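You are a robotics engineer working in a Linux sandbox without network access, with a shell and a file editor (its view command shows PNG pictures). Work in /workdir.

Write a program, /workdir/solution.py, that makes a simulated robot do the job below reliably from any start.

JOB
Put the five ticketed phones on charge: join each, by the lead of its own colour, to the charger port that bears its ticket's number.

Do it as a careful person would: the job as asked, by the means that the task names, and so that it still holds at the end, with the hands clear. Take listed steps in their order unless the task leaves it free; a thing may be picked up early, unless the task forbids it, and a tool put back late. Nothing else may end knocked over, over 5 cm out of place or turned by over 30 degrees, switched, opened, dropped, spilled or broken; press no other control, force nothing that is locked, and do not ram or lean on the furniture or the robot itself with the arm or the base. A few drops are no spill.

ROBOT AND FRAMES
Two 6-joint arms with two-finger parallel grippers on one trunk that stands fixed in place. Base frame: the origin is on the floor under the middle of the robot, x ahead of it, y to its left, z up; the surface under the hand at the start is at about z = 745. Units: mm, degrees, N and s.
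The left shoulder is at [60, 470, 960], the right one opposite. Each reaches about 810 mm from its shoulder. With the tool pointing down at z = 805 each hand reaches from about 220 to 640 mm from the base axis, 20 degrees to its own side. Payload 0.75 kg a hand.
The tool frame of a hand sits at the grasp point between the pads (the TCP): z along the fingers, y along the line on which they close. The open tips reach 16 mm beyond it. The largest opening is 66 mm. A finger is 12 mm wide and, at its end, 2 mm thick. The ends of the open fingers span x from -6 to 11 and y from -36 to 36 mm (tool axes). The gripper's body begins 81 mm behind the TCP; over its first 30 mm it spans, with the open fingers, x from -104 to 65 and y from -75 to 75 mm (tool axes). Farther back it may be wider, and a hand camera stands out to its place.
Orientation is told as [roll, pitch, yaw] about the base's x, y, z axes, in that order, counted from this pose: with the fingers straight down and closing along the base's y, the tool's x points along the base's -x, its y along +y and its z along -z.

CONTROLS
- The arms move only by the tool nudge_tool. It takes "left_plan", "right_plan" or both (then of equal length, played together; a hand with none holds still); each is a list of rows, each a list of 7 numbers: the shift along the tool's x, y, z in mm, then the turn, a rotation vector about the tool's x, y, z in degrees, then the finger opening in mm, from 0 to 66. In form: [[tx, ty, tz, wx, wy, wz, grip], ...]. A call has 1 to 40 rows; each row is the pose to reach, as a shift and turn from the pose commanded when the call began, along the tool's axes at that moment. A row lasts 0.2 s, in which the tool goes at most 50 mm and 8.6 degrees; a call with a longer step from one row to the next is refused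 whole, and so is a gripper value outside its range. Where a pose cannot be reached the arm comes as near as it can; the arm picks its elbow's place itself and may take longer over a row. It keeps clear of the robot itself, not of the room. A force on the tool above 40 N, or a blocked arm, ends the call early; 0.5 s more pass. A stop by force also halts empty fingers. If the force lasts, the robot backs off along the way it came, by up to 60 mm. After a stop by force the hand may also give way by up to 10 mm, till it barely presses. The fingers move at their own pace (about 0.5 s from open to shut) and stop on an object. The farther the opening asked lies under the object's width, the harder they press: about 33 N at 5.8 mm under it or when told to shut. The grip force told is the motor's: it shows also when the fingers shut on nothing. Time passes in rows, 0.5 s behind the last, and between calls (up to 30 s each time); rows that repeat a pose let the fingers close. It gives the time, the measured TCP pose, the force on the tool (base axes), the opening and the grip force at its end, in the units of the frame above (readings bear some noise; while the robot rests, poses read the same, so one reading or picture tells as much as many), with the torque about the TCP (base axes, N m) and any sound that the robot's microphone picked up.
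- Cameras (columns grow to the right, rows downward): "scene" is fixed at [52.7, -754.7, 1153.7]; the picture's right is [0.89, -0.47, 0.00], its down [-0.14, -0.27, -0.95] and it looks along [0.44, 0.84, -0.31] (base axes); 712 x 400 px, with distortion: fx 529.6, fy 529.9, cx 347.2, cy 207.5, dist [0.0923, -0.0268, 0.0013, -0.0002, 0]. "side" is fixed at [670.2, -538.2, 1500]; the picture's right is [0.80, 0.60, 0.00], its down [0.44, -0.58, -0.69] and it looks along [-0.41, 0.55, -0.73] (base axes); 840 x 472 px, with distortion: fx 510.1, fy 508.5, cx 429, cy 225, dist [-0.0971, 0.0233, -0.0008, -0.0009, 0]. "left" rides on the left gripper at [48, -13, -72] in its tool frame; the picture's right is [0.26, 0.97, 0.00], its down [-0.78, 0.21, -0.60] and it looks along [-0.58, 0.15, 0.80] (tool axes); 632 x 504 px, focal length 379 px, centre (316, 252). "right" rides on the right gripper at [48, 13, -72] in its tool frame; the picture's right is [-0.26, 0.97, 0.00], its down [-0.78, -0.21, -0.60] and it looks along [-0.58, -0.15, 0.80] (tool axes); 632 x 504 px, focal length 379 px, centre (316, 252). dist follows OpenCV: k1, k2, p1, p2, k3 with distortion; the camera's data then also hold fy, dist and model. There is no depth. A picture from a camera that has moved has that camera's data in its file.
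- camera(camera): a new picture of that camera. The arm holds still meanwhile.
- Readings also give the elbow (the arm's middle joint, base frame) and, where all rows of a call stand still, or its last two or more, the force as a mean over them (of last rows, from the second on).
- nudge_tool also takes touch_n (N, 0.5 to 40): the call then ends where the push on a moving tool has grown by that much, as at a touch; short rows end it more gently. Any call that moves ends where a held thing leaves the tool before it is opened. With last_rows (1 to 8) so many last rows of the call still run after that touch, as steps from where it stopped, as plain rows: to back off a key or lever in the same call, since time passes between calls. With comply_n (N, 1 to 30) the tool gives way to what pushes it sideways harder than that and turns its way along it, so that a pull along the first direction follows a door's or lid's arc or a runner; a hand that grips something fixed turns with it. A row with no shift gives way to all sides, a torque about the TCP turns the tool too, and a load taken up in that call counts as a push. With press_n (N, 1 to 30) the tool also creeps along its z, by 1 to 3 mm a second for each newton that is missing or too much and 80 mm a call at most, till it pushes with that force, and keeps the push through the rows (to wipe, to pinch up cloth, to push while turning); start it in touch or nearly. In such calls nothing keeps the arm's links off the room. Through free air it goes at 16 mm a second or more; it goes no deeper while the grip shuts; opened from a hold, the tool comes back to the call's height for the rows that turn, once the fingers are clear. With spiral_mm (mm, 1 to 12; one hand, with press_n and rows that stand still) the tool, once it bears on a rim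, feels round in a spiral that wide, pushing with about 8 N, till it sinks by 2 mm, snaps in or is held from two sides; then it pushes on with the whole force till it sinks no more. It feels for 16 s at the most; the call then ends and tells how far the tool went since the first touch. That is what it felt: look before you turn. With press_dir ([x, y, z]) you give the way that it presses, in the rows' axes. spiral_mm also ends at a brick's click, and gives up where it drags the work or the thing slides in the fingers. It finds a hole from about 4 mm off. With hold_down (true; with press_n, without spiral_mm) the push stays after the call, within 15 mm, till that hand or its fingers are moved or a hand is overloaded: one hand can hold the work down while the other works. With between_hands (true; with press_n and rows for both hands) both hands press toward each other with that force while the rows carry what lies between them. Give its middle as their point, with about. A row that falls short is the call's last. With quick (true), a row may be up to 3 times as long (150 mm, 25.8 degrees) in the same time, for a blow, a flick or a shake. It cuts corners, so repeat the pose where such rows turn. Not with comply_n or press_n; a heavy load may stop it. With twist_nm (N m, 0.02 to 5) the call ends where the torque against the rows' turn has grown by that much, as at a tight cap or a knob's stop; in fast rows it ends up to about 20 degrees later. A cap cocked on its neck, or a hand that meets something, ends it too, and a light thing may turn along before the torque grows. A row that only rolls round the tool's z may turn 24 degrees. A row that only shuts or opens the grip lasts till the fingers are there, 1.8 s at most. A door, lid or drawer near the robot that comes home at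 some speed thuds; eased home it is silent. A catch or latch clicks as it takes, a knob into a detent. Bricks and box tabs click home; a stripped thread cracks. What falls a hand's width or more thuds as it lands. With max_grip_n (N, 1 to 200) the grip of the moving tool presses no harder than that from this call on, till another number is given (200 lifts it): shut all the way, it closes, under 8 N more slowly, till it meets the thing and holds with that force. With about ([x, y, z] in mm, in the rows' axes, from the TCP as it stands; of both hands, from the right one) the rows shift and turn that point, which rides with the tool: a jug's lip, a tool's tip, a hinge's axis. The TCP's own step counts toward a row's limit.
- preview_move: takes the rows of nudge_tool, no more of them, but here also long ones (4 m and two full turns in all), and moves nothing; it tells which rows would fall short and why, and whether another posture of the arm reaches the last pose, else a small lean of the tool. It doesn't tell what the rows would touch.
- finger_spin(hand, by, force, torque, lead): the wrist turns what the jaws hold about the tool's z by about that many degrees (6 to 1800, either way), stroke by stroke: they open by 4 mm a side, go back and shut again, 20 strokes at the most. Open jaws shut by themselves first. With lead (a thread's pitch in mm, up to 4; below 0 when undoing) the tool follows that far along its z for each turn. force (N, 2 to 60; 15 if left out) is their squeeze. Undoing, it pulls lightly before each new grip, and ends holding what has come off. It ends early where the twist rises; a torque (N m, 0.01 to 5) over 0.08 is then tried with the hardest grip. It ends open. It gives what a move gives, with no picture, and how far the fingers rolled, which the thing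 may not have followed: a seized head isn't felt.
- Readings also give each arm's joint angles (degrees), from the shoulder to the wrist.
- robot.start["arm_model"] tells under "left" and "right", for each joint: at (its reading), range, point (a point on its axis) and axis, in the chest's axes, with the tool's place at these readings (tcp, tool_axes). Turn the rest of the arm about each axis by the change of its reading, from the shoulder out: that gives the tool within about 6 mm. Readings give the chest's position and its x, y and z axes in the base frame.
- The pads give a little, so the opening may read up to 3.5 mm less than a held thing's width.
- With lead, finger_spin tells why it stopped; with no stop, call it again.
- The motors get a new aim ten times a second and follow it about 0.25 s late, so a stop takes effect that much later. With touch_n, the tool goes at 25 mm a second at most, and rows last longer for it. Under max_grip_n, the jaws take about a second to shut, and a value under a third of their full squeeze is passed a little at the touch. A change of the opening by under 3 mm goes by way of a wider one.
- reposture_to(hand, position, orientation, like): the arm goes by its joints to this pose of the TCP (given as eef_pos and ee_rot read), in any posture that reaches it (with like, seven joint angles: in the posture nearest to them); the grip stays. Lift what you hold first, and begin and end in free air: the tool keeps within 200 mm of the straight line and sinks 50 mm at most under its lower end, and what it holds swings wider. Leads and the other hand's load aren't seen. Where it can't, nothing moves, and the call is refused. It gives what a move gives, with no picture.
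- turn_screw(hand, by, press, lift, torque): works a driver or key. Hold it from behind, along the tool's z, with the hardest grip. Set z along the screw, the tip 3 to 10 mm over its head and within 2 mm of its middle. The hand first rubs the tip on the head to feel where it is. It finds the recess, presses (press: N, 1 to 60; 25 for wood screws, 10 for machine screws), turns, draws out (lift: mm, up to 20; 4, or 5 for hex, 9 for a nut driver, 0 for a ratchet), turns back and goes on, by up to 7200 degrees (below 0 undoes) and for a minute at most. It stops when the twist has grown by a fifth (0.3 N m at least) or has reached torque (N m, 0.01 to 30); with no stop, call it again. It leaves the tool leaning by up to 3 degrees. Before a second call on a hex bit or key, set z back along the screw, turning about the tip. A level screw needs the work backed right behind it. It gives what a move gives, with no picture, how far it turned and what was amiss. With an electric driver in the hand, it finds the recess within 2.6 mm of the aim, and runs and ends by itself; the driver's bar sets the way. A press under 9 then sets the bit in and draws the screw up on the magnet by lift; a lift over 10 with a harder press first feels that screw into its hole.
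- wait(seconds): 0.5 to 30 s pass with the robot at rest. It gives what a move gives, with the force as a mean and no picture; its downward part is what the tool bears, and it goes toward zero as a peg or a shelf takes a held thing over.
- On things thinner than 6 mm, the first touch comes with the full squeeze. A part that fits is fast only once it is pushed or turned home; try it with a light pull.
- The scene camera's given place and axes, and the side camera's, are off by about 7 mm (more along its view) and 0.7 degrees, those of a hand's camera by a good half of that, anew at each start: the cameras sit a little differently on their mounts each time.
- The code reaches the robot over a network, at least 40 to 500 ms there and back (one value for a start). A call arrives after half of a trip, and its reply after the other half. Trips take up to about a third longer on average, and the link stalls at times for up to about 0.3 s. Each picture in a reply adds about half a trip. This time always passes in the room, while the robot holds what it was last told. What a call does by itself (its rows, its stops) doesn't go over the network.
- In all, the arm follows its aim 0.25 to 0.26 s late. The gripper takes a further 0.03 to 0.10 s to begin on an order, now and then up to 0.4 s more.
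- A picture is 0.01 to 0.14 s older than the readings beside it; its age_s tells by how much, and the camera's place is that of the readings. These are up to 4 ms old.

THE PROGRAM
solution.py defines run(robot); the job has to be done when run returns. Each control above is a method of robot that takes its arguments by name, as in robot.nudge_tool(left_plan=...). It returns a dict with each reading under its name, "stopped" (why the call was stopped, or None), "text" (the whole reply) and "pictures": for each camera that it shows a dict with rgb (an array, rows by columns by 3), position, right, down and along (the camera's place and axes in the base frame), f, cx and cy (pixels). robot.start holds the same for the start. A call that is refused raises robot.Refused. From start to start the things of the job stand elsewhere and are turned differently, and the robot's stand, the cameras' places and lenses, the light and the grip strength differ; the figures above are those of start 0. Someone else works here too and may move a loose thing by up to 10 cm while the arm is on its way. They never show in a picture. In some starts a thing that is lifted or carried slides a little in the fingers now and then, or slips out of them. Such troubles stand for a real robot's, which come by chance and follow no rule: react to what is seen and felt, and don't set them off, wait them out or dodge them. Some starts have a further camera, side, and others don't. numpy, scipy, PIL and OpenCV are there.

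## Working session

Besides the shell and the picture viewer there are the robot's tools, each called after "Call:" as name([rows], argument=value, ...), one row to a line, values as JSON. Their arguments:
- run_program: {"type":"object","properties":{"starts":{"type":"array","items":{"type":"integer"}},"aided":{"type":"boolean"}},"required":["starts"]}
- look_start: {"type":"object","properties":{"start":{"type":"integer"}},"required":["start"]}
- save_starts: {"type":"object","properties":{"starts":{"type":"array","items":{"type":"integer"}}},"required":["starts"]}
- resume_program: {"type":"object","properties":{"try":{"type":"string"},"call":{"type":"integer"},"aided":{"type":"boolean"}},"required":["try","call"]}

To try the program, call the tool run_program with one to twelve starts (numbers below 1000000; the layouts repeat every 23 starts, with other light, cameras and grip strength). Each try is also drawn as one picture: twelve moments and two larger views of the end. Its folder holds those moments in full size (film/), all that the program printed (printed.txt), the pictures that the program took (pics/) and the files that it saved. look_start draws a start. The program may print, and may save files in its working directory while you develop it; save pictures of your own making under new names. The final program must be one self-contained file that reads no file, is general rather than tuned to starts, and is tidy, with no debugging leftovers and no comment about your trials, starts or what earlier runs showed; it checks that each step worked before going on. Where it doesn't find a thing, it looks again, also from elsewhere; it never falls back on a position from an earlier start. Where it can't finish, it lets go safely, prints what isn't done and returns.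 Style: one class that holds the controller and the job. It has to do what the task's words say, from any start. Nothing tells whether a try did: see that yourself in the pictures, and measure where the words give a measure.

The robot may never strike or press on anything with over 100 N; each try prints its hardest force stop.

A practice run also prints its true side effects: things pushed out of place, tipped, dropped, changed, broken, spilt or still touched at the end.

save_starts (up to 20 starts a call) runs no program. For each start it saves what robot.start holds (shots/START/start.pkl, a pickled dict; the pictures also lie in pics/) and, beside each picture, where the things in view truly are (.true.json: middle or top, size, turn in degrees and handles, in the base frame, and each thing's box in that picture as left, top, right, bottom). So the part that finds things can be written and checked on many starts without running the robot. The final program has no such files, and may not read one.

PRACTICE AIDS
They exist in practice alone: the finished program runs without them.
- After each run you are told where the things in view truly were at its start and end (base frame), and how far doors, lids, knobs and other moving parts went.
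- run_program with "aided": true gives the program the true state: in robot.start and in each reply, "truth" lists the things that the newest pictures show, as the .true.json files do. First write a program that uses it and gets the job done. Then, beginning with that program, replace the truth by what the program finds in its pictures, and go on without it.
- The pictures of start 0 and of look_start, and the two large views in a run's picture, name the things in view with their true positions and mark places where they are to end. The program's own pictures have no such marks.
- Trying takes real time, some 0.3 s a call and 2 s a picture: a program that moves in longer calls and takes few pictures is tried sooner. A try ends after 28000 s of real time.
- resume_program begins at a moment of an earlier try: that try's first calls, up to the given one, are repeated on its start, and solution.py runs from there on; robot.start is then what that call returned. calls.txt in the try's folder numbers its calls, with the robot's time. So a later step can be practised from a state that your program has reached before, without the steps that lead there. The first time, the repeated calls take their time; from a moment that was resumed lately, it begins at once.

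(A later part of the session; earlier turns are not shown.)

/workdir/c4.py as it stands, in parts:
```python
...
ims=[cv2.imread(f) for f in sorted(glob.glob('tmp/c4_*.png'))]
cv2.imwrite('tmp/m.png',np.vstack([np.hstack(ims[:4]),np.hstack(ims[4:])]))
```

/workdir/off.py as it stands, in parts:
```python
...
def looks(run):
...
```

```bash
cd /workdir && grep -n "^CK\|SETBACK\|TRIED\| found\| leg \|noleg\|STOPPED\|spot\|heard" runs/024_start42/notes.txt | cut -c1-190 | sed -n '60,175p'
```

```text
733: leg left direct cost 3.8 grip 2.8 [-17.4   0.   16.4] [  0. -33.   0.] 30.71143596593788 behind 12.5 draw 20 body cpu 0.4
746:SETBACK large purple RuntimeError('the fingers came down on something')
752:CK 469 t813 PHONES
763:TRIED large purple False t826
764:CK 476 t826 ADVANCE large purple
771: found large purple [-59.5 -55.    3.9] [  0.2  -0.2 -71.8] TRUE [-60.4 -55.    4. ] yaw -72.0 tilt 90 z[0. 9.]
773: leg left direct cost 4.6 grip 2.6 [-15.    0.   16.4] [  0. -25.   0.] 30.724117092566257 behind 12.5 draw 25 body cpu 0.5
777: leg left direct cost 4.6 grip 2.6 [-13.    0.   16.1] [  0. -18.   0.] 30.724117092566257 behind 12.5 draw 25 body cpu 0.2
845:    heard 530 ['heard: snap']
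851:TRIED large purple True t900
852:CK 533 t900 ADVANCE small purple
857: found small purple [ -99.6 -149.5    3.9] [  0.6  -3.9 -64.3] TRUE [-100.  -149.8    4. ] yaw -63.0 tilt 90 z[0. 8.]
859: leg right direct cost 0.3 grip 0.3 [-15.3   0.   16.9] [  0. -25.   0.] 26.254270049453584 behind 12.5 draw 25 body cpu 0.5
905:    heard 570 ['heard: snap']
911:TRIED small purple True t958
912:CK 573 t958 ADVANCE small blue
917: found small blue [-69.4 241.4   3.6] [-0.   1.2 24.3] TRUE [-69.  241.6   4. ] yaw 24.0 tilt 90 z[0. 8.]
919: leg left passed cost 1.5 grip 0.0 [ 5.8  0.  14.3] [ 0. 12.  0.] 26.201663064800613 behind 1 draw 25 body cpu 0.8
999:    heard 630 ['heard: snap']
1005:TRIED small blue True t1052
1006:CK 633 t1052 ADVANCE large blue
1014: found large blue [-130.1  190.9    4. ] [ 0.1 -2.  53.6] TRUE [-130.8  190.7    4. ] yaw 52.0 tilt 90 z[0. 9.]
1016: leg left passed cost 1.5 grip 0.0 [ 5.7  0.  13.7] [ 0. 12.  0.] 30.711633596046408 behind 1 draw 25 body cpu 0.4
1081:    heard 683 ['heard: snap']
1087:CK 686 t1138 INSPECT
1140:TRIED large blue True t1184
1141:CK 717 t1184 ADVANCE large red
1148: found large red [ -3.1 -30.2  41. ] [ 0.5 -1.9 -6.8] TRUE [ -2.6 -31.   39. ] yaw -7.0 tilt 93 z[34. 45.]
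1150: noleg
1154: noleg
1158: noleg
1162: noleg
1163:SETBACK large red RuntimeError('no hand reaches it')
1167:CK 728 t1204 PHONES
1184:TRIED large red False t1223
1185:CK 739 t1223 ADVANCE large red
1192: found large red [ -0.5 -30.8  37.3] [-0.5  0.2 -6.2] TRUE [ -2.6 -31.   39. ] yaw -7.0 tilt 93 z[34. 45.]
1194: noleg
1198: noleg
1200: noleg
1204: noleg
1205:SETBACK large red RuntimeError('no hand reaches it')
1209:CK 748 t1241 PHONES
1226:TRIED large red False t1259
1227:CK 759 t1259 ADVANCE large red
1234: found large red [  0.7 -30.9  36.3] [ 0.4 -3.2 -6.6] TRUE [ -2.6 -31.   39. ] yaw -7.0 tilt 93 z[34. 45.]
1236: noleg
1240: noleg
1242: noleg
1246: noleg
1247:SETBACK large red RuntimeError('no hand reaches it')
1251:CK 768 t1278 PHONES
1268:TRIED large red False t1297
1269:CK 779 t1297 ADVANCE large red
1276: found large red [ -1.9 -30.4  39.6] [-0.5 -1.6 -7. ] TRUE [ -2.6 -31.   39. ] yaw -7.0 tilt 93 z[34. 45.]
1278: noleg
1282: noleg
1286: noleg
1290: noleg
1291:SETBACK large red RuntimeError('no hand reaches it')
1295:CK 790 t1316 PHONES
1312:TRIED large red False t1335
1313:CK 801 t1335 ADVANCE large red
1320: found large red [ -2.3 -30.2  40.3] [-0.4 -1.6 -7. ] TRUE [ -2.6 -31.   39. ] yaw -7.0 tilt 93 z[34. 45.]
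1322: noleg
1326: noleg
1330: noleg
1334: noleg
1335:SETBACK large red RuntimeError('no hand reaches it')
1339:CK 812 t1354 PHONES
1356:TRIED large red False t1372
1357:CK 823 t1372 ADVANCE large red
1364: found large red [ -3.7 -29.7  44. ] [ -0.1 -16.9  -5.6] TRUE [ -2.6 -31.   39. ] yaw -7.0 tilt 93 z[34. 45.]
1366: noleg
1370: noleg
1372: noleg
1376: noleg
1377:SETBACK large red RuntimeError('no hand reaches it')
1381:CK 832 t1389 PHONES
1398:TRIED large red False t1408
1399:CK 843 t1408 ADVANCE large red
1406: found large red [ -0.4 -30.7  37.8] [-0.6 -5.  -6.7] TRUE [ -2.6 -31.   39. ] yaw -7.0 tilt 93 z[34. 45.]
1408: noleg
1412: noleg
1414: noleg
1418: noleg
1419:SETBACK large red RuntimeError('no hand reaches it')
1423:CK 852 t1425 PHONES
1440:TRIED large red False t1443
1441:CK 863 t1443 ADVANCE large red
1448: found large red [ -2.  -30.2  41.3] [  0.9 -17.   -6.2] TRUE [ -2.6 -31.   39. ] yaw -7.0 tilt 93 z[34. 45.]
1450: noleg
1454: noleg
1456: noleg
1460: noleg
1461:SETBACK large red RuntimeError('no hand reaches it')
1465:CK 872 t1460 PHONES
1482:TRIED large red False t1479
1483:CK 883 t1479 ADVANCE large red
1490: found large red [ -2.5 -30.   42.5] [ -0.  -22.4  -5.7] TRUE [ -2.6 -31.   39. ] yaw -7.0 tilt 93 z[34. 45.]
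1492: noleg
1496: noleg
1498: noleg
1502: noleg
1503:SETBACK large red RuntimeError('no hand reaches it')
1507:CK 892 t1496 PHONES
1524:TRIED large red False t1515
1525:CK 903 t1515 ADVANCE large red
1532: found large red [  3.9 -31.3  33.6] [  0.4 -24.3  -4.7] TRUE [ -2.6 -31.   39. ] yaw -7.0 tilt 93 z[34. 45.]
1534: noleg
1538: noleg
1540: noleg
1544: noleg
1545:SETBACK large red RuntimeError('no hand reaches it')
1549:CK 912 t1533 PHONES
1566:TRIED large red False t1552
```

```bash
cd /workdir && grep -n "^CK\|SETBACK\|TRIED\| found\| leg \|noleg\|STOPPED\|spot\|covers\|settled" runs/024_start29/notes.txt | cut -c1-190 | awk '/ADVANCE large blue/{f=1} f' | head -90
```

```text
969:CK 581 t1040 ADVANCE large blue
980: found large blue [-94.1 206.3   3.3] [ 0.1 -2.8 58.9] TRUE [-94.4 206.1   4. ] yaw 57.0 tilt 90 z[0. 9.]
981:   covers []
982: leg left direct cost 0.6 grip 0.4 [-20.9   0.   16.4] [  0. -33.   0.] 30.707676837271748 behind 16 draw 25 body cpu 0.8
990:   settled 0.3 above
996:   settled -0.9 above
1034:TRIED large blue True t1117
1035:CK 626 t1117 ADVANCE large yellow
1040: found large yellow [ -41.8 -327.9    2.9] [  1.3  -1.5 -50.4] TRUE [ -42.6 -327.5    4. ] yaw -50.0 tilt 90 z[0. 9.]
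1041:   covers [(30, 28, 43), (35, 25, 43), (40, 10, 43), (45, 7, 43), (50, 4, 34), (55, 4, 28), (60, 4, 22), (65, 4, 7)]
1042: leg right laid down cost 16.4 grip 10.9 [-111.6    5.6   12.4] [ 0.   0.  -6.4] 15 behind 115 draw 84 CABLE cpu 0.2
1045:   covers [(30, 31, 40), (35, 31, 43), (40, 10, 43), (45, 7, 43), (50, 4, 34), (55, 4, 28), (60, 4, 22), (65, 4, 4), (70, 4, 4)]
1046: leg right laid down cost 18.9 grip 13.4 [-126.7    4.7   12.4] [ 0.   0.  -1.9] 15 behind 130 draw 89 CABLE cpu 0.4
1049:   covers [(30, 31, 31), (35, 19, 37), (40, 16, 37), (45, 19, 34), (50, 22, 25), (55, 16, 16)]
1050: leg right laid down cost 16.1 grip 10.6 [-61.1   0.3  12.4] [ 0.   0.  -3.2] 15 behind 65 draw 74 CABLE cpu 0.4
1058:   settled -0.5 above
1062:   settled 0.4 above
1066: spot [ -55. -270.    0.] [  0.    0.  -33.9] cpu 0.0
1071:CK 647 t1160 PHONES
1085:TRIED large yellow False t1178
1086:CK 656 t1178 ADVANCE large yellow
1091: found large yellow [ -57.8 -274.3    4.9] [  0.9   1.6 -37.3] TRUE [ -58.3 -274.1    6. ] yaw -37.0 tilt 82 z[-1. 12.]
1092:   covers []
1093: leg right passed cost 1.5 grip 0.0 [ 5.7  0.  13.6] [ 0. 12.  0.] 30.783956759883772 behind 1 draw 25 body cpu 0.3
1105:   settled -1.2 above
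1109:   settled 0.8 above
1122:   settled -0.1 above
1127:   settled -0.3 above
1172:TRIED large yellow True t1281
1173:CK 713 t1281 ADVANCE small yellow
1184: found small yellow [-116.1 -266.1    3.9] [  1.3  -5.  -72.9] TRUE [-116.2 -266.3    4. ] yaw -71.0 tilt 90 z[0. 8.]
1185:   covers []
1186: leg right passed cost 2.1 grip 0.6 [ 5.8  0.  14.2] [ 0. 12.  0.] 20.319568451436346 behind 1 draw 9 body cpu 0.3
1192:   settled 2.5 above
1196:   settled 0.5 above
1209:   settled -2.0 above
1216:   settled 1.2 above
1256:CK 768 t1386 INSPECT
1310:TRIED small yellow True t1443
```

```bash
cd /workdir && grep -n "heard\|STOPPED\|FEED\|seat \|INSPECT\|SETBACK.*came\|SETBACK.*place" runs/024_start42/notes.txt | cut -c1-200; tail -60 runs/024_start42/notes.txt | cut -c1-200
```

```text
134:    heard 86 ['heard: snap']
137: FEED right small green [0. 0.] from [-2.1 -0.4 -0.5] to [7.1 1.2 0.6] SNAP True calls 15
198:    heard 128 ['heard: snap']
201: FEED left large green [0. 0.] from [-1.6  0.2 -0.1] to [9.6 0.2 0.3] SNAP True calls 16
367: FEED left large red [0. 0.] from [-1.7  0.4 -0.5] to [3.9 0.3 0.3] no False calls 20
389:    heard 250 ['heard: snap']
392: FEED left large red [0. 0.] from [-1.7  0.2  0.1] to [ 8.6 -0.9 -0.1] SNAP True calls 12
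489:    heard 311 ['heard: snap']
492: FEED left small red [0. 0.] from [-1.6 -0.4  0.4] to [5.6 1.  1.4] SNAP True calls 13
575:    heard 366 ['heard: snap']
578: FEED left large yellow [0. 0.] from [-1.5 -0.2  0.1] to [7.7 0.  0.3] SNAP True calls 16
660:    heard 421 ['heard: snap']
663: FEED left small yellow [0. 0.] from [-1.9  0.5 -0.2] to [5.7 0.6 2.6] SNAP True calls 16
702:SETBACK large purple RuntimeError('the left hand did not get to its place')
746:SETBACK large purple RuntimeError('the fingers came down on something')
845:    heard 530 ['heard: snap']
848: FEED left large purple [0. 0.] from [-3.1  0.3 -1.4] to [8.7 0.3 0.3] SNAP True calls 22
905:    heard 570 ['heard: snap']
908: FEED right small purple [0. 0.] from [-2.6  0.2  0.2] to [5.9 0.2 0.1] SNAP True calls 16
999:    heard 630 ['heard: snap']
1002: FEED right small blue [0. 0.] from [-2.5  0.1  0.1] to [ 5.8 -0.9  0.2] SNAP True calls 17
1081:    heard 683 ['heard: snap']
1084: FEED right large blue [0. 0.] from [-1.3  0.   0.2] to [10.2  0.3  0.5] SNAP True calls 14
1087:CK 686 t1138 INSPECT
1094:   seat small purple (np.float64(1.0), np.float64(1.3223082784243863)) TRUE [  -1.3 -309.1   40. ] yaw -7.0 tilt 91 z[35. 44.]
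1101:   seat small green (np.float64(1.0), np.float64(1.5130760699764616)) TRUE [ -18.6 -215.6   40. ] yaw 171.0 tilt 91 z[35. 44.]
1108:   seat small blue (np.float64(1.0), np.float64(0.6965221694638235)) TRUE [ -19.7 -130.8   40. ] yaw 179.0 tilt 91 z[35. 44.]
1111:   seat large blue (np.float64(1.0), np.float64(-0.08474925232804445)) TRUE [-17.4 -61.7  40. ] yaw 178.0 tilt 89 z[35. 45.]
1115:   seat large red (np.float64(1.0), np.float64(2.674998561589131)) TRUE [ -2.6 -31.   39. ] yaw -7.0 tilt 93 z[34. 45.]
1118:   seat large purple (np.float64(1.0), np.float64(0.8326650826974358)) TRUE [-0.6  0.4 40. ] yaw -4.0 tilt 91 z[35. 45.]
1121:   seat large green (np.float64(1.0), np.float64(0.4774521499047682)) TRUE [-0.6 31.  40. ] yaw 0.0 tilt 91 z[35. 45.]
1124:   seat large yellow (np.float64(1.0), np.float64(0.7752091639271245)) TRUE [-18.4  62.1  40. ] yaw 179.0 tilt 90 z[35. 45.]
1131:   seat small yellow (np.float64(1.0), np.float64(1.0932387338468446)) TRUE [-18.7 128.4  40. ] yaw 184.0 tilt 91 z[35. 44.]
1138:   seat small red (np.float64(1.0), np.float64(0.41722556666868793)) TRUE [ -0.3 219.5  40. ] yaw 3.0 tilt 90 z[36. 44.]
1139:INSPECTED ['large red']
   phone purple [  -0.5 -310.    40. ] [0. 0. 0.] [-1.  0.  0.]
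  #1271 r t2170 [-102.8 -219.6  228.5] [0.1 0.  0.3] want [  890  1008 -1529] miss [  2   6  20   8 -27 -26] F [-1.8 -2.  -0.4] w 66.1 j5 83 
  #1272 look r 74 [-0.   0.  -0.1] [0.1 0.1 0.1]
   phone green [   0. -220.   40.] [0. 0. 0.] [0. 0. 0.]
  #1273 r t2172 [-103.1 -131.4  232.2] [ 0.2 -0.3  0.2] want [  737  1552 -2657] miss [ -4 -74  90  -7 -49 -27] F [-2.7 -3.5 -0.8] w 66.1 j5 94 
  #1274 look r 56 [-0.  -0.   0.1] [ 0.   0.1 -0. ]
   phone blue [  -2.5 -130.    40. ] [0. 0. 0.] [-2.  0.  0.]
  #1275 r t2178 [-203.1 -424.4  215.3] [ 0.2 -0.4 -0.3] want [-2643 -5013  7464] miss [-17 -10 -14   5 -22  16] F [ 2.8  0.5 -0.1] w 66.1 j5 69 
  #1276 l t2181 [-101.1  130.1  229.4] [ 0.1 -0.2 -0.8] want [ 1782  3428 -4640] miss [ -4  19 -19 -20  -8 -79] F [-2.5  2.4 -0.6] w 65.8 j5 83 
  #1277 look l 62 [ 0.   0.1 -0.1] [-0.   0.1  0.2]
   phone yellow [ -0.5 130.   40. ] [0. 0. 0.] [0. 0. 0.]
  #1278 l t2183 [-102.   219.   228.6] [ 0.1 -0.3  0.8] want [-977 -974 1442] miss [ 17  13   8 -20 -40 107] F [ 2.6 -0.9 -0.5] w 65.8 j5 78 
  #1279 look l 49 [-0.  0.  0.] [-0.1  0.1 -0. ]
   phone red [  0. 220.  40.] [0. 0. 0.] [0. 0. 0.]
TRIED large red False t2183
CK 1279 t2183 ADVANCE large red
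  #1280 l t2186 [-56.2  15.1 129.3] [ 0.1 -0.3 -0.8] want [ 1575  4057 -4895] miss [ 23 -38  -9 -27  35 -57] F [-4.   3.3 -0.7] w 65.8 j5 87 
  #1281 look l 28 [-0.  -0.1  0. ] [ 0.  -0.2  0.1]
   fit large red [ 11.2 -33.1  21.8] [  0.  -17.7  -4.9] q 0.77 m 0.77 looks 1 cpu 0.6
  #1282 l t2189 [-98.8   3.1 123.5] [ 0.3 -0.2 -0.6] want [ 396 -608 1236] miss [ -1  31 -29 -31   6 -55] F [ 3.9 -3.4 -0.1] w 65.8 j5 81 
  #1283 look l 23 [-0. -0. -0.] [-0.   0.  -0.1]
   fit large red [  5.  -31.5  31.7] [  0.3 -24.4  -4.5] q 0.77 m 0.77 looks 2 cpu 1.4
 found large red [  5.  -31.5  31.7] [  0.3 -24.4  -4.5] TRUE [ -2.6 -31.   39. ] yaw -7.0 tilt 93 z[34. 45.]
   covers [(70, 29, 35), (75, 35, 44), (110, 29, 41), (115, 38, 44)]
 noleg
  #1284 l t2192 [-69.1  23.6 125.3] [ 0.4 -0.2  0.9] want [-320  206 -418] miss [-44 -45  79 -39 -17  51] F [-3.6  3.5  0.9] w 65.8 j5 83 
  #1285 look l 24 [-0. -0.  0.] [ 0.1 -0.1  0.1]
   covers [(70, 35, 44), (75, 29, 44), (80, 29, 41), (85, 29, 38), (90, 29, 35), (95, 29, 32), (100, 29, 29), (105, 29, 35), (110, 29, 32), (115, 29, 32), (135, 29, 35)]
 noleg
   covers [(70, 35, 44), (75, 29, 44), (80, 29, 41), (85, 29, 38), (90, 29, 35), (95, 29, 32), (100, 29, 29), (105, 29, 35), (110, 29, 32), (115, 29, 32), (135, 29, 35)]
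 noleg
  #1286 l t2195 [-159.5   11.1  231. ] [ 0.  -0.5 -0.8] want [  776 -1715  1063] miss [ 44  47 -99 -42  25 -31] F [ 2.6 -3.   0.2] w 65.8 j5 89 
  #1287 look l 54 [-0.1  0.1  0. ] [-0.1  0.1 -0. ]
   covers [(70, 29, 35), (75, 35, 44), (110, 29, 35), (115, 38, 41)]
 noleg
SETBACK large red RuntimeError('no hand reaches it')
   recover left
  #1288 l t2201 [-208.   319.9  220.9] [ 0.2 -0.4  0.4] want [-3201 -4316  6169] miss [-43 -88  27 -39  26  15] F [ 2.6 -1.3  0.2] w 65.8 j5 71 
   recover right
CK 1288 t2201 PHONES
  #1289 r t2203 [-101.1 -309.8  228.9] [ 0.2 -0.1  0.1] want [  996  2537 -3395] miss [-16  18  -3  16 -36 -26] F [-2.6 -1.9 -1. ] w 66.1 j5 78 
  #1290 look r 56 [ 0.1  0.  -0. ] [-0.1  0.   0.1]
   phone purple [  -0.5 -310.    40. ] [0. 0. 0.] [-1.  0.  0.]
  #1291 r t2206 [-101.9 -217.9  229.9] [ 0.4 -0.5  0.3] want [  953  1006 -1546] miss [ 16  -6  12  -6 -70 -11] F [-1.8 -1.7 -0.4] w 66.1 j5 82 
  #1292 look r 81 [-0. -0. -0.] [ 0.  -0.1 -0. ]
   phone green [   0. -220.   40.] [0. 0. 0.] [0. 0. 0.]
  #1293 r t2208 [-101.4 -130.3  230.2] [ 0.4 -0.1  0.3] want [  721  1569 -2654] miss [-19 -15  23  19 -40 -43] F [-3.9 -3.  -1.3] w 66.1 j5 94 
  #1294 look r 51 [-0.  -0.   0.1] [ 0.1  0.2 -0.1]
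   phone blue [  -2.5 -130.    40. ] [0. 0. 0.] [-2.  0.  0.]
  #1295 r t2214 [-203.6 -422.8  214.8] [ 0.4 -0.3 -0.1] want [-2627 -5082  7551] miss [ -1  -1 -11  30 -31  -3] F [1.8 2.1 0.4] w 66.1 j5 69 
  #1296 l t2217 [-109.6  131.3  226. ] [ 0.8  0.4 -0.6] want [ 1767  3434 -4592] miss [ 60 -56 166 -44 -29  10] F [-2.1  1.2 -0.8] w 65.8 j5 83 
  #1297 look l 66 [ 0.   0.  -0.1] [-0.2  0.1  0. ]
   phone yellow [ -0.5 130.   40. ] [0. 0. 0.] [0. 0. 0.]
  #1298 l t2220 [-98.1 222.9 229.9] [-0.2 -0.5  0.6] want [-1040  -898  1253] miss [-60  17 -23 -10 -46  -2] F [ 2.7 -1.3  0.3] w 65.8 j5 78 
  #1299 look l 50 [-0.  0. -0.] [-0.   0.1 -0. ]
   phone red [  0.5 220.   40. ] [0. 0. 0.] [0. 0. 0.]
TRIED large red False t2220
CK 1299 t2220 ADVANCE large red
TIMEOUT
END
```

```bash
cd /workdir && grep -n "^CK\|SETBACK\|TRIED\| found\| leg \|noleg\|STOPPED\|spot\|covers\|settled" runs/024_start29/notes.txt | cut -c1-210 | grep -B12 -A6 "SETBACK\|STOPPED"
```

```text
136:   settled -0.1 above
208:CK 130 t228 INSPECT
226:TRIED small red True t244
227:CK 140 t244 ADVANCE large red
237: found large red [-11.2 133.1   6.8] [ -0.3  -1.4 -65.2] TRUE [-10.4 133.9   7. ] yaw -57.0 tilt 72 z[-3. 17.]
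238:   covers []
239: leg left laid down cost 9.9 grip 5.9 [-18.   -4.8  14.6] [20.  0.  0.] 30.729033875429913 behind 22 draw 25 body cpu 0.2
242:   covers []
243: leg left laid down cost 8.9 grip 4.9 [-12.   -4.8  14.6] [20.  0.  0.] 24.729033875429913 behind 16 draw 25 body cpu 0.4
244: spot [-85. 110.   0.] [  0.   0. -60.] cpu 0.0
254:   settled 0.6 above
258:   settled 14.0 above
259:SETBACK large red RuntimeError('the fingers came down on something')
265:CK 160 t284 PHONES
269:TRIED large red False t287
270:CK 162 t287 ADVANCE large red
277: found large red [-10.8 133.1   5.6] [  0.4   2.9 -64.3] TRUE [-10.4 133.9   7. ] yaw -57.0 tilt 72 z[-3. 17.]
278:   covers []
279: leg left laid down cost 9.9 grip 5.9 [-18.   -4.8  14.6] [20.  0.  0.] 30.740856394202474 behind 22 draw 25 body cpu 0.2
282:   covers [(160, 8, 17), (165, 8, 26), (170, 11, 38)]
283: leg left laid down cost 9.2 grip 5.2 [-15.   -4.8  14.6] [20.  0.  0.] 24.740856394202474 behind 19 draw 25 body cpu 0.7
286:   covers []
287: leg left laid down cost 9.2 grip 5.2 [-12.   -4.8  14.6] [20.  0.  0.] 24.740856394202474 behind 16 draw 25 body cpu 0.5
288: spot [-85. 110.   0.] [  0.   0. -60.] cpu 0.1
298:   settled 1.0 above
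302:   settled 14.3 above
303:SETBACK large red RuntimeError('the fingers came down on something')
309:CK 182 t327 PHONES
313:TRIED large red False t329
314:CK 184 t329 ADVANCE large red
321: found large red [-10.2 134.2   3.9] [  0.9  13.8 -59.1] TRUE [-10.4 133.9   7. ] yaw -57.0 tilt 72 z[-3. 17.]
322:   covers [(115, 12, 24), (120, 9, 27), (125, 9, 27), (130, 9, 24), (135, 9, 21), (140, 9, 12)]
323: leg left direct cost 4.6 grip 3.4 [-20.9   0.   16.4] [  0. -33.   0.] 24.784720195730394 behind 16 draw 0 body cpu 0.2
326:   covers [(160, 9, 24), (165, 9, 27), (170, 12, 39)]
327: leg left direct cost 3.1 grip 2.1 [-18.5   0.   16.4] [  0. -25.   0.] 24.784720195730394 behind 16 draw 10 body cpu 0.4
335:   settled -0.3 above
339:   settled 9.5 above
340:SETBACK large red RuntimeError('the fingers came down on something')
342:    STOPPED 198 stopped in row 1 (left hand): the force on the tool passed its limit at 43 N (the readings are from after the stop); the commanded pose is now the measured one
345:CK 199 t359 PHONES
349:TRIED large red False t361
350:CK 201 t361 ADVANCE large red
357: found large red [ -9.4 132.6   7. ] [  0.3  -6.3 -71.9] TRUE [ -8.8 133.7   7. ] yaw -60.0 tilt 72 z[-3. 17.]
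358:   covers []
359: leg left laid down cost 10.5 grip 6.5 [-37.1  -3.2  11.6] [ 20.    0.  -12.7] 15 behind 40 draw 15 CABLE cpu 0.2
362:   covers [(160, 7, 13), (165, 10, 31), (170, 10, 37)]
363: leg left laid down cost 9.7 grip 5.7 [-36.8  -5.   11.6] [20.   0.  -6.4] 15 behind 40 draw 15 CABLE cpu 0.3
366:   covers []
367: leg left laid down cost 9.8 grip 5.8 [-30.3  -5.8  11.6] [20.   0.   9.5] 15 behind 35 draw 50 CABLE cpu 0.4
375:   settled -0.5 above
379:   settled 5.6 above
380:SETBACK large red RuntimeError('the fingers came down on something')
386:CK 219 t396 PHONES
390:TRIED large red False t399
391:CK 221 t399 ADVANCE large red
398: found large red [-16.  125.7   6.6] [  0.   -1.4 -72.4] TRUE [-15.3 126.4   7. ] yaw -64.0 tilt 72 z[-3. 16.]
399:   covers []
400: leg left laid down cost 9.8 grip 5.8 [-8.5 -4.8 14.7] [20.  0.  0.] 30.701280122720654 behind 12.5 draw 25 body cpu 0.3
403:   covers [(170, 8, 29)]
404: leg left laid down cost 9.0 grip 5.0 [-8.5 -4.8 14.7] [20.  0.  0.] 24.701280122720654 behind 12.5 draw 25 body cpu 0.6
405: spot [-85. 110.   0.] [  0.   0. -60.] cpu 0.1
415:   settled 1.4 above
419:   settled 8.0 above
420:SETBACK large red RuntimeError('the fingers came down on something')
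426:CK 239 t435 PHONES
430:TRIED large red False t438
431:CK 241 t438 ADVANCE large red
438: found large red [-24.1 122.7  12.1] [ 91.1  -5.7 -54. ] TRUE [-33.4 122.5   9. ] yaw 230.0 tilt 90 z[ 0. 17.]
439:   covers [(110, 13, 16), (115, 13, 16), (135, 43, 43), (140, 37, 40), (145, 31, 37), (150, 22, 22), (155, 13, 19), (160, 13, 13)]
440: leg left passed cost 7.1 grip 4.1 [-18.2   0.   12.1] [  0. -18.   0.] 23.004286393093857 behind 19 draw 25 body cpu 0.4
```

```bash
cd /workdir && cat > h1.py <<'EOF'
from off import *
run,name=sys.argv[1],sys.argv[2].replace('_',' ')+' plug'; L=looks(run); last=None
for n in L:
    t=L[n][0][3].get(name)
    if t:
        k=(t['centre'],t['yaw'],t.get('tilt'))
        if k!=last and t['centre'][0]>500: print(n,k)
        last=k
EOF
python h1.py 024_start42 large_red; sed -n 345,400p runs/024_start42/notes.txt | cut -c1-170; python - <<'EOF'
import re,glob,collections,numpy as np
G=collections.defaultdict(list)
for f in sorted(glob.glob('/workdir/runs/02[0-4]_start*/notes.txt')):
    for l in open(f):
        m=re.match(r'   seat (\w+) (\w+) \(np.float64\((.*?)\), (?:np.float64\((.*?)\)|None)\) TRUE \[(.*?)\] yaw (\S+)',l)
        if m and m.group(4):
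            x=float(m.group(5).split()[0]); 
            if abs(float(m.group(6)))>90: x+=17 if m.group(1)=='large' else 17.5
            G[m.group(1)].append((float(m.group(4)),-x,f[14:25],m.group(2),m.group(6)))
for k,v in G.items():
    print(k,len(v),np.percentile([a[0] for a in v],[50,90,97,100]).round(1),np.percentile([a[1] for a in v],[50,90,97,100]).round(1))
    for a in sorted(v,reverse=True)[:8]: print('   ',a)
EOF
```

```text
234 ([512.0, 24.0, 784.0], -89.0, 92)
255 ([516.0, 23.0, 785.0], -89.0, 89)
270 ([516.0, 25.0, 785.0], -94.0, 90)
293 ([516.0, 25.0, 785.0], -95.0, 90)
448 ([515.0, 25.0, 786.0], -97.0, 87)
471 ([515.0, 26.0, 785.0], -97.0, 89)
496 ([515.0, 27.0, 784.0], -102.0, 92)
499 ([515.0, 26.0, 784.0], -101.0, 92)
536 ([514.0, 25.0, 784.0], -96.0, 93)
576 ([514.0, 25.0, 784.0], -97.0, 93)
  #213 l t390 [-31.  -31.1  53.9] [ -0.1 -34.4   1.5] want [ -4 -12   8] miss [ -2  14 -19   0  19  -1] F [ 1.8 -2.4  0.1] w 15.9 j5 53 
     trim to [ -2. -31.  40.] off [ 0.3  0.4 -0.5] fr [30. 79. 51.]
      #214 tip [-1.2 -1.7  0.7] F [-3.   3.4  0.9] e [-0.2  1.  -0.6 -0.2  0.1 -0.1] w 15.9
      #215 tip [-1.6  2.  -0.6] F [-1.7  1.   0.2] e [-0.4  0.6  0.8 -0.3 -0.8  0.1] w 15.9
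      #216 tip [-0.3 -0.9 -0.1] F [-3.   4.5 -0.6] e [ 0.1  0.8 -0.6 -0.3 -0.5 -0.1] w 15.9
      #217 tip [-0.2 -1.2 -0.2] F [-4.3  2.7  0. ] e [-0.5  0.7 -0.4 -0.3 -0.3 -0.1] w 15.9
      #218 tip [-0.2 -0.9 -0.2] F [ 1.2 -4.2  0.4] e [-0.9 -1.   0.5 -0.5 -0.3 -0.1] w 15.9
      #219 tip [ 0.7 -0.9 -0.2] F [-0.9 -1.   0.2] e [-1.2 -1.2 -0.2 -0.9 -0.3  0.2] w 15.9
      #220 tip [ 1.2 -1.  -0.3] F [-2.  -3.5  0.2] e [-1.4 -1.2 -0.4 -0.7  0.1  0.1] w 15.9
      #221 tip [ 1.2 -0.9 -0.2] F [-1.1 -4.8 -0.8] e [-1.5 -1.4  0.1 -0.7  0.1  0.1] w 15.9
      #222 tip [ 1.1 -0.7 -0.1] F [-1.5 -5.3  0.5] e [-1.9 -1.6  0.2 -1.  -0.1  0.1] w 15.9
      #223 tip [ 2.  -0.2  0.1] F [-2.8 -3.4 -0.3] e [-2.3 -0.  -0.  -1.   0.  -0. ] w 15.9
      #224 tip [ 2.1 -0.1  0.1] F [-4.5 -1.9  0. ] e [-2.3  0.1 -0.1 -0.8  0.1 -0.2] w 15.9
      #225 tip [ 2.2 -0.1  0.1] F [-5.2 -1.6  0.4] e [-2.7  0.  -0.2 -1.   0.1 -0.1] w 15.9
      #226 tip [ 2.4 -0.1  0.1] F [-7.9  0.   0.9] e [-3.1 -0.1  0.  -1.2 -0.1 -0. ] w 15.9
      #227 tip [ 2.4 -0.2  0.1] F [-8.7  0.6  0. ] e [-3.5 -0.1 -0.3 -1.5 -0.2  0.4] w 15.9
      #228 tip [ 2.9 -0.  -0.1] F [-6.9 -2.5  0.4] e [-3.8 -0.2 -0.2 -1.8 -0.3  0.5] w 15.9
      #229 tip [ 3.1 -0.   0. ] F [-9.3 -1.   0.4] e [-3.9 -0.1 -0.4 -1.7 -0.2  0.4] w 15.9
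      #230 tip [ 3.7 -0.1  0.2] F [-9.3 -2.9  0.2] e [-4.3 -0.3 -0.4 -1.9 -0.3  0.4] w 15.9
      #231 tip [ 3.8 -0.1  0.2] F [-10.4  -2.4   1. ] e [-4.4 -0.2 -0.5 -1.9 -0.3  0.4] w 15.9
      #232 tip [ 4.  -0.2  0.2] F [-10.8  -0.8   0.6] e [-4.8 -0.2 -0.7 -2.2 -0.2  0.4] w 15.9
      #233 tip [3.9 0.3 0.3] F [ 2.8 -3.2  0.3] e [-0.   0.  -0.1  0.3  0.4  0.1] w 15.9
 FEED left large red [0. 0.] from [-1.7  0.4 -0.5] to [3.9 0.3 0.3] no False calls 20
  #234 look l 43 [0.1 0.  0. ] [-0.1 -0.2  0.2]
 held True [-20.9  -0.3  15. ] [  1.4 -33.3  -0.8] [ -4.1 -30.6  40.1] [-1.9 -1.5  1.4] TRUE [ -4.6 -30.9  39. ] yaw 1.0 tilt 92 z[34. 45.]
  #235 l t413 [-43.4 -27.4  53.7] [  1.8 -33.1  -0.5] want [ 131 -150  233] miss [-14 -28  76  -9   8  38] F [-0.7  0.5  0.1] w 15.9 j5 53 
  #236 look l 43 [0. 0. 0.] [ 0.   0.1 -0.1]
 held True [-20.4  -0.3  15.1] [  1.3 -33.1  -0.8] [-23.  -26.7  38.7] [0.3 0.  0.5] TRUE [-23.6 -26.9  38. ] yaw 1.0 tilt 90 z[33. 43.]
  #237 l t414 [-37.9 -34.8  56.2] [  0.4 -33.8   0.3] want [ -30  107 -214] miss [ 25  11 -49  18  12 -13] F [-1.4  3.3  1.2] w 15.9 j5 53 
     trim to [ -7. -31.  40.] off [-1.2 -3.4  1.5] fr [33. 78. 45.]
  #238 l t416 [-33.4 -31.9  55. ] [  0.4 -33.8   0.7] want [-49  28 -27] miss [ -2   3 -12   5   0 -15] F [-2.   3.4  0.4] w 15.9 j5 53 
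     trim to [ -4.1 -31.   40. ] off [ 0.3 -0.3  0.3] fr [33. 78. 45.]
  #239 l t417 [-31.3 -31.4  54.8] [  0.2 -33.8   1. ] want [-15  21 -33] miss [-6 -2 -2 13 -2 -8] F [-3.3  3.5  0.9] w 15.9 j5 53 
     trim to [ -2. -31.  40.] off [0.3 0.2 0.1] fr [33. 78. 45.]
      #240 tip [-0.9 -1.3 -0.2] F [-2.5  3.   1.8] e [-0.3  0.7 -0.1 -0.4 -0.1  0.1] w 15.9
      #241 tip [-0.6  0.3  0.2] F [ 0.6 -1.7 -0.2] e [-0.4 -0.7  0.   0.2  0.1 -0.2] w 15.9
      #242 tip [-0.3  0.7  0.4] F [-2.3  2.5 -0.4] e [-0.7  0.8 -0.6 -0.1 -0.  -0.2] w 15.9
      #243 tip [1.  0.7 0.2] F [-6.   3.4  0.5] e [-1.   0.8 -0.6 -0.4 -0.1 -0.1] w 15.9
      #244 tip [ 2.5 -0.2  0.3] F [-7.4  5.3  2. ] e [-1.   0.5 -0.  -0.6 -0.6  0.3] w 15.9
      #245 tip [ 2.9 -0.5  0.4] F [-7.5  6.4  1.2] e [-1.1  0.9 -0.7 -0.6 -0.7  0.3] w 15.9
      #246 tip [ 3.5 -0.8  0.1] F [-10.3   9.2   3.3] e [-1.1  0.7 -0.5 -0.7 -0.8  0.3] w 15.9
      #247 tip [ 4.6 -0.9  0.1] F [-12.3  11.    4.9] e [-1.1  0.6 -0.2 -0.6 -1.3  0.3] w 15.9
      #248 tip [ 5.1 -1.  -0.1] F [-15.   12.2   5.8] e [-1.1  0.6 -0.1 -1.  -1.9  0.4] w 15.9
      #249 tip [ 6.1 -0.9 -0.2] F [-14.3  12.    5. ] e [-1.1  0.7 -0.5 -0.8 -2.   0.1] w 15.9
    heard 250 ['heard: snap']
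      #250 tip [ 8.8 -1.1 -0.2] F [-15.6  13.9   4.4] e [-0.9  0.5 -0.1 -0.9 -2.1  0.2] w 15.9
      #251 tip [ 8.6 -0.9 -0.1] F [-9.9 11.3  1.5] e [ 0.1 -0.1  0.4 -0.9 -2.3  0.3] w 15.9
 FEED left large red [0. 0.] from [-1.7  0.2  0.1] to [ 8.6 -0.9 -0.1] SNAP True calls 12
 grip 23.9 -> 24.3 0.6 F [-2.1  4.1 -0.4]
  #253 l t433 [-37.9 -36.4 114.4] [ -1.2 -34.9   2.8] want [ 192 -839  486] miss [ -8  27 -32   1   3 -20] F [ 2.7 -4.2 -0.3] w 24.0 j5 58 
TRIED large red True t433
CK 253 t433 ADVANCE small red
  #254 l t436 [-86.9   8.5 125.1] [ 0.2 -0.4  0.2] want [-818 -166 -597] miss [ 12 -17  31 -45 -29  43] F [-4.3  3.6  0.5] w 66.1 j5 82 
  #255 look l 36 [-0.  0. -0.] [-0.1  0.2  0. ]
   fit small red [-41.  -52.    5.4] [ 0.1 -4.1 32.4] q 0.75 m 0.73 looks 1 cpu 0.3
  #256 l t439 [-114.4  -25.1  124.8] [ 0.1  0.  -0.8] want [ 405  199 -381] miss [ 16  42 -75  -3  44 -60] F [-3.4  4.2 -0.8] w 66.1 j5 84 
small 287 [0.6 1.6 2.6 3.2] [ 0.3  1.5  2.3 78.3]
    (3.161653992367571, 2.7, '023_start45', 'red', '19.0')
    (2.984263293324827, 2.7, '023_start45', 'red', '19.0')
    (2.91225987491138, 2.3, '020_start10', 'yellow', '1.0')
    (2.892762309499711, 2.7, '023_start45', 'red', '19.0')
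    (2.7463263102024715, 2.3, '020_start10', 'yellow', '1.0')
    (2.6506865356202978, 2.3, '020_start10', 'yellow', '1.0')
    (2.605804426543232, 1.5, '024_start40', 'purple', '-14.0')
    (2.5673769087360196, 1.5, '024_start40', 'purple', '-14.0')
large 272 [0.5 1.1 1.5 2.7] [0.6 1.6 1.6 2.6]
    (2.674998561589131, 2.6, '024_start42', 'red', '-7.0')
    (2.4295067943838964, 2.6, '022_start8/', 'red', '2.0')
    (2.2699631198898, 2.6, '024_start31', 'red', '3.0')
    (2.192883164151276, 2.6, '023_start26', 'red', '4.0')
    (1.7523223392117486, 1.6, '022_start7/', 'red', '-3.0')
    (1.66026853821342, 1.6, '024_start25', 'red', '0.0')
    (1.6395223351400314, 1.6, '024_start40', 'red', '-3.0')
    (1.6127299651667804, 1.6, '020_start4/', 'purple', '-6.0')
```

```bash
cd /workdir && cat > g9.py <<'EOF'
from off import *
run=sys.argv[1]; L=looks(run); ims=[]
for n in map(int,sys.argv[2].split(',')):
    im=cv2.imread(L[n][1]); cv2.putText(im,str(n),(10,30),0,1,(255,255,255),2); ims.append(im)
while len(ims)%3: ims.append(ims[0]*0)
cv2.imwrite('tmp/m.png',np.vstack([np.hstack(ims[i:i+3]) for i in range(0,len(ims),3)]))
EOF
sed -n 1109,1150p runs/024_start42/notes.txt | grep "look\|seat" | cut -c1-100; python g9.py 024_start42 $(grep -B1 "seat large red\|seat large blue\|seat large purple" runs/024_start42/notes.txt | grep -o "#[0-9]*" | tr -d '#' | paste -sd,),1281,1283,1287
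```

```text
  #700 look r 42 [-0.  -0.1  0. ] [-0.2  0.3 -0.1]
   seat large blue (np.float64(1.0), np.float64(-0.08474925232804445)) TRUE [-17.4 -61.7  40. ] yaw 
  #703 look l 31 [ 0. -0. -0.] [-0.  -0.  -0.2]
   seat large red (np.float64(1.0), np.float64(2.674998561589131)) TRUE [ -2.6 -31.   39. ] yaw -7.0
  #705 look l 45 [-0.1  0.  -0. ] [-0.   0.3  0.4]
   seat large purple (np.float64(1.0), np.float64(0.8326650826974358)) TRUE [-0.6  0.4 40. ] yaw -4.
  #707 look l 47 [-0.1  0.  -0. ] [-0.2  0.1 -0.1]
   seat large green (np.float64(1.0), np.float64(0.4774521499047682)) TRUE [-0.6 31.  40. ] yaw 0.0 
  #709 look l 51 [-0.  0.  0.] [-0.3 -0.1 -0.1]
   seat large yellow (np.float64(1.0), np.float64(0.7752091639271245)) TRUE [-18.4  62.1  40. ] yaw 
  #711 look l 69 [ 0.  0. -0.] [-0.2  0.1  0. ]
  #713 look l 65 [-0.   0.1 -0.1] [-0.2  0.3  0.1]
   seat small yellow (np.float64(1.0), np.float64(1.0932387338468446)) TRUE [-18.7 128.4  40. ] yaw 
  #715 look l 50 [-0.   0.1 -0. ] [0.  0.2 0. ]
  #717 look l 46 [0. 0. 0.] [ 0.1 -0.  -0. ]
   seat small red (np.float64(1.0), np.float64(0.41722556666868793)) TRUE [ -0.3 219.5  40. ] yaw 3.
  #719 look l 18 [-0. -0. -0.] [-0.   0.2  0. ]
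   fit large red [  1.8 -46.2   4.2] [  0.    3.5 -32. ] q 0.51 m 0.51 looks 1 cpu 0.8
  #721 look l 22 [ 0. -0.  0.] [-0.1 -0.1  0. ]
   fit large red [ -3.1 -30.2  41. ] [ 0.5 -1.9 -6.8] q 0.89 m 0.89 looks 2 cpu 0.5
```

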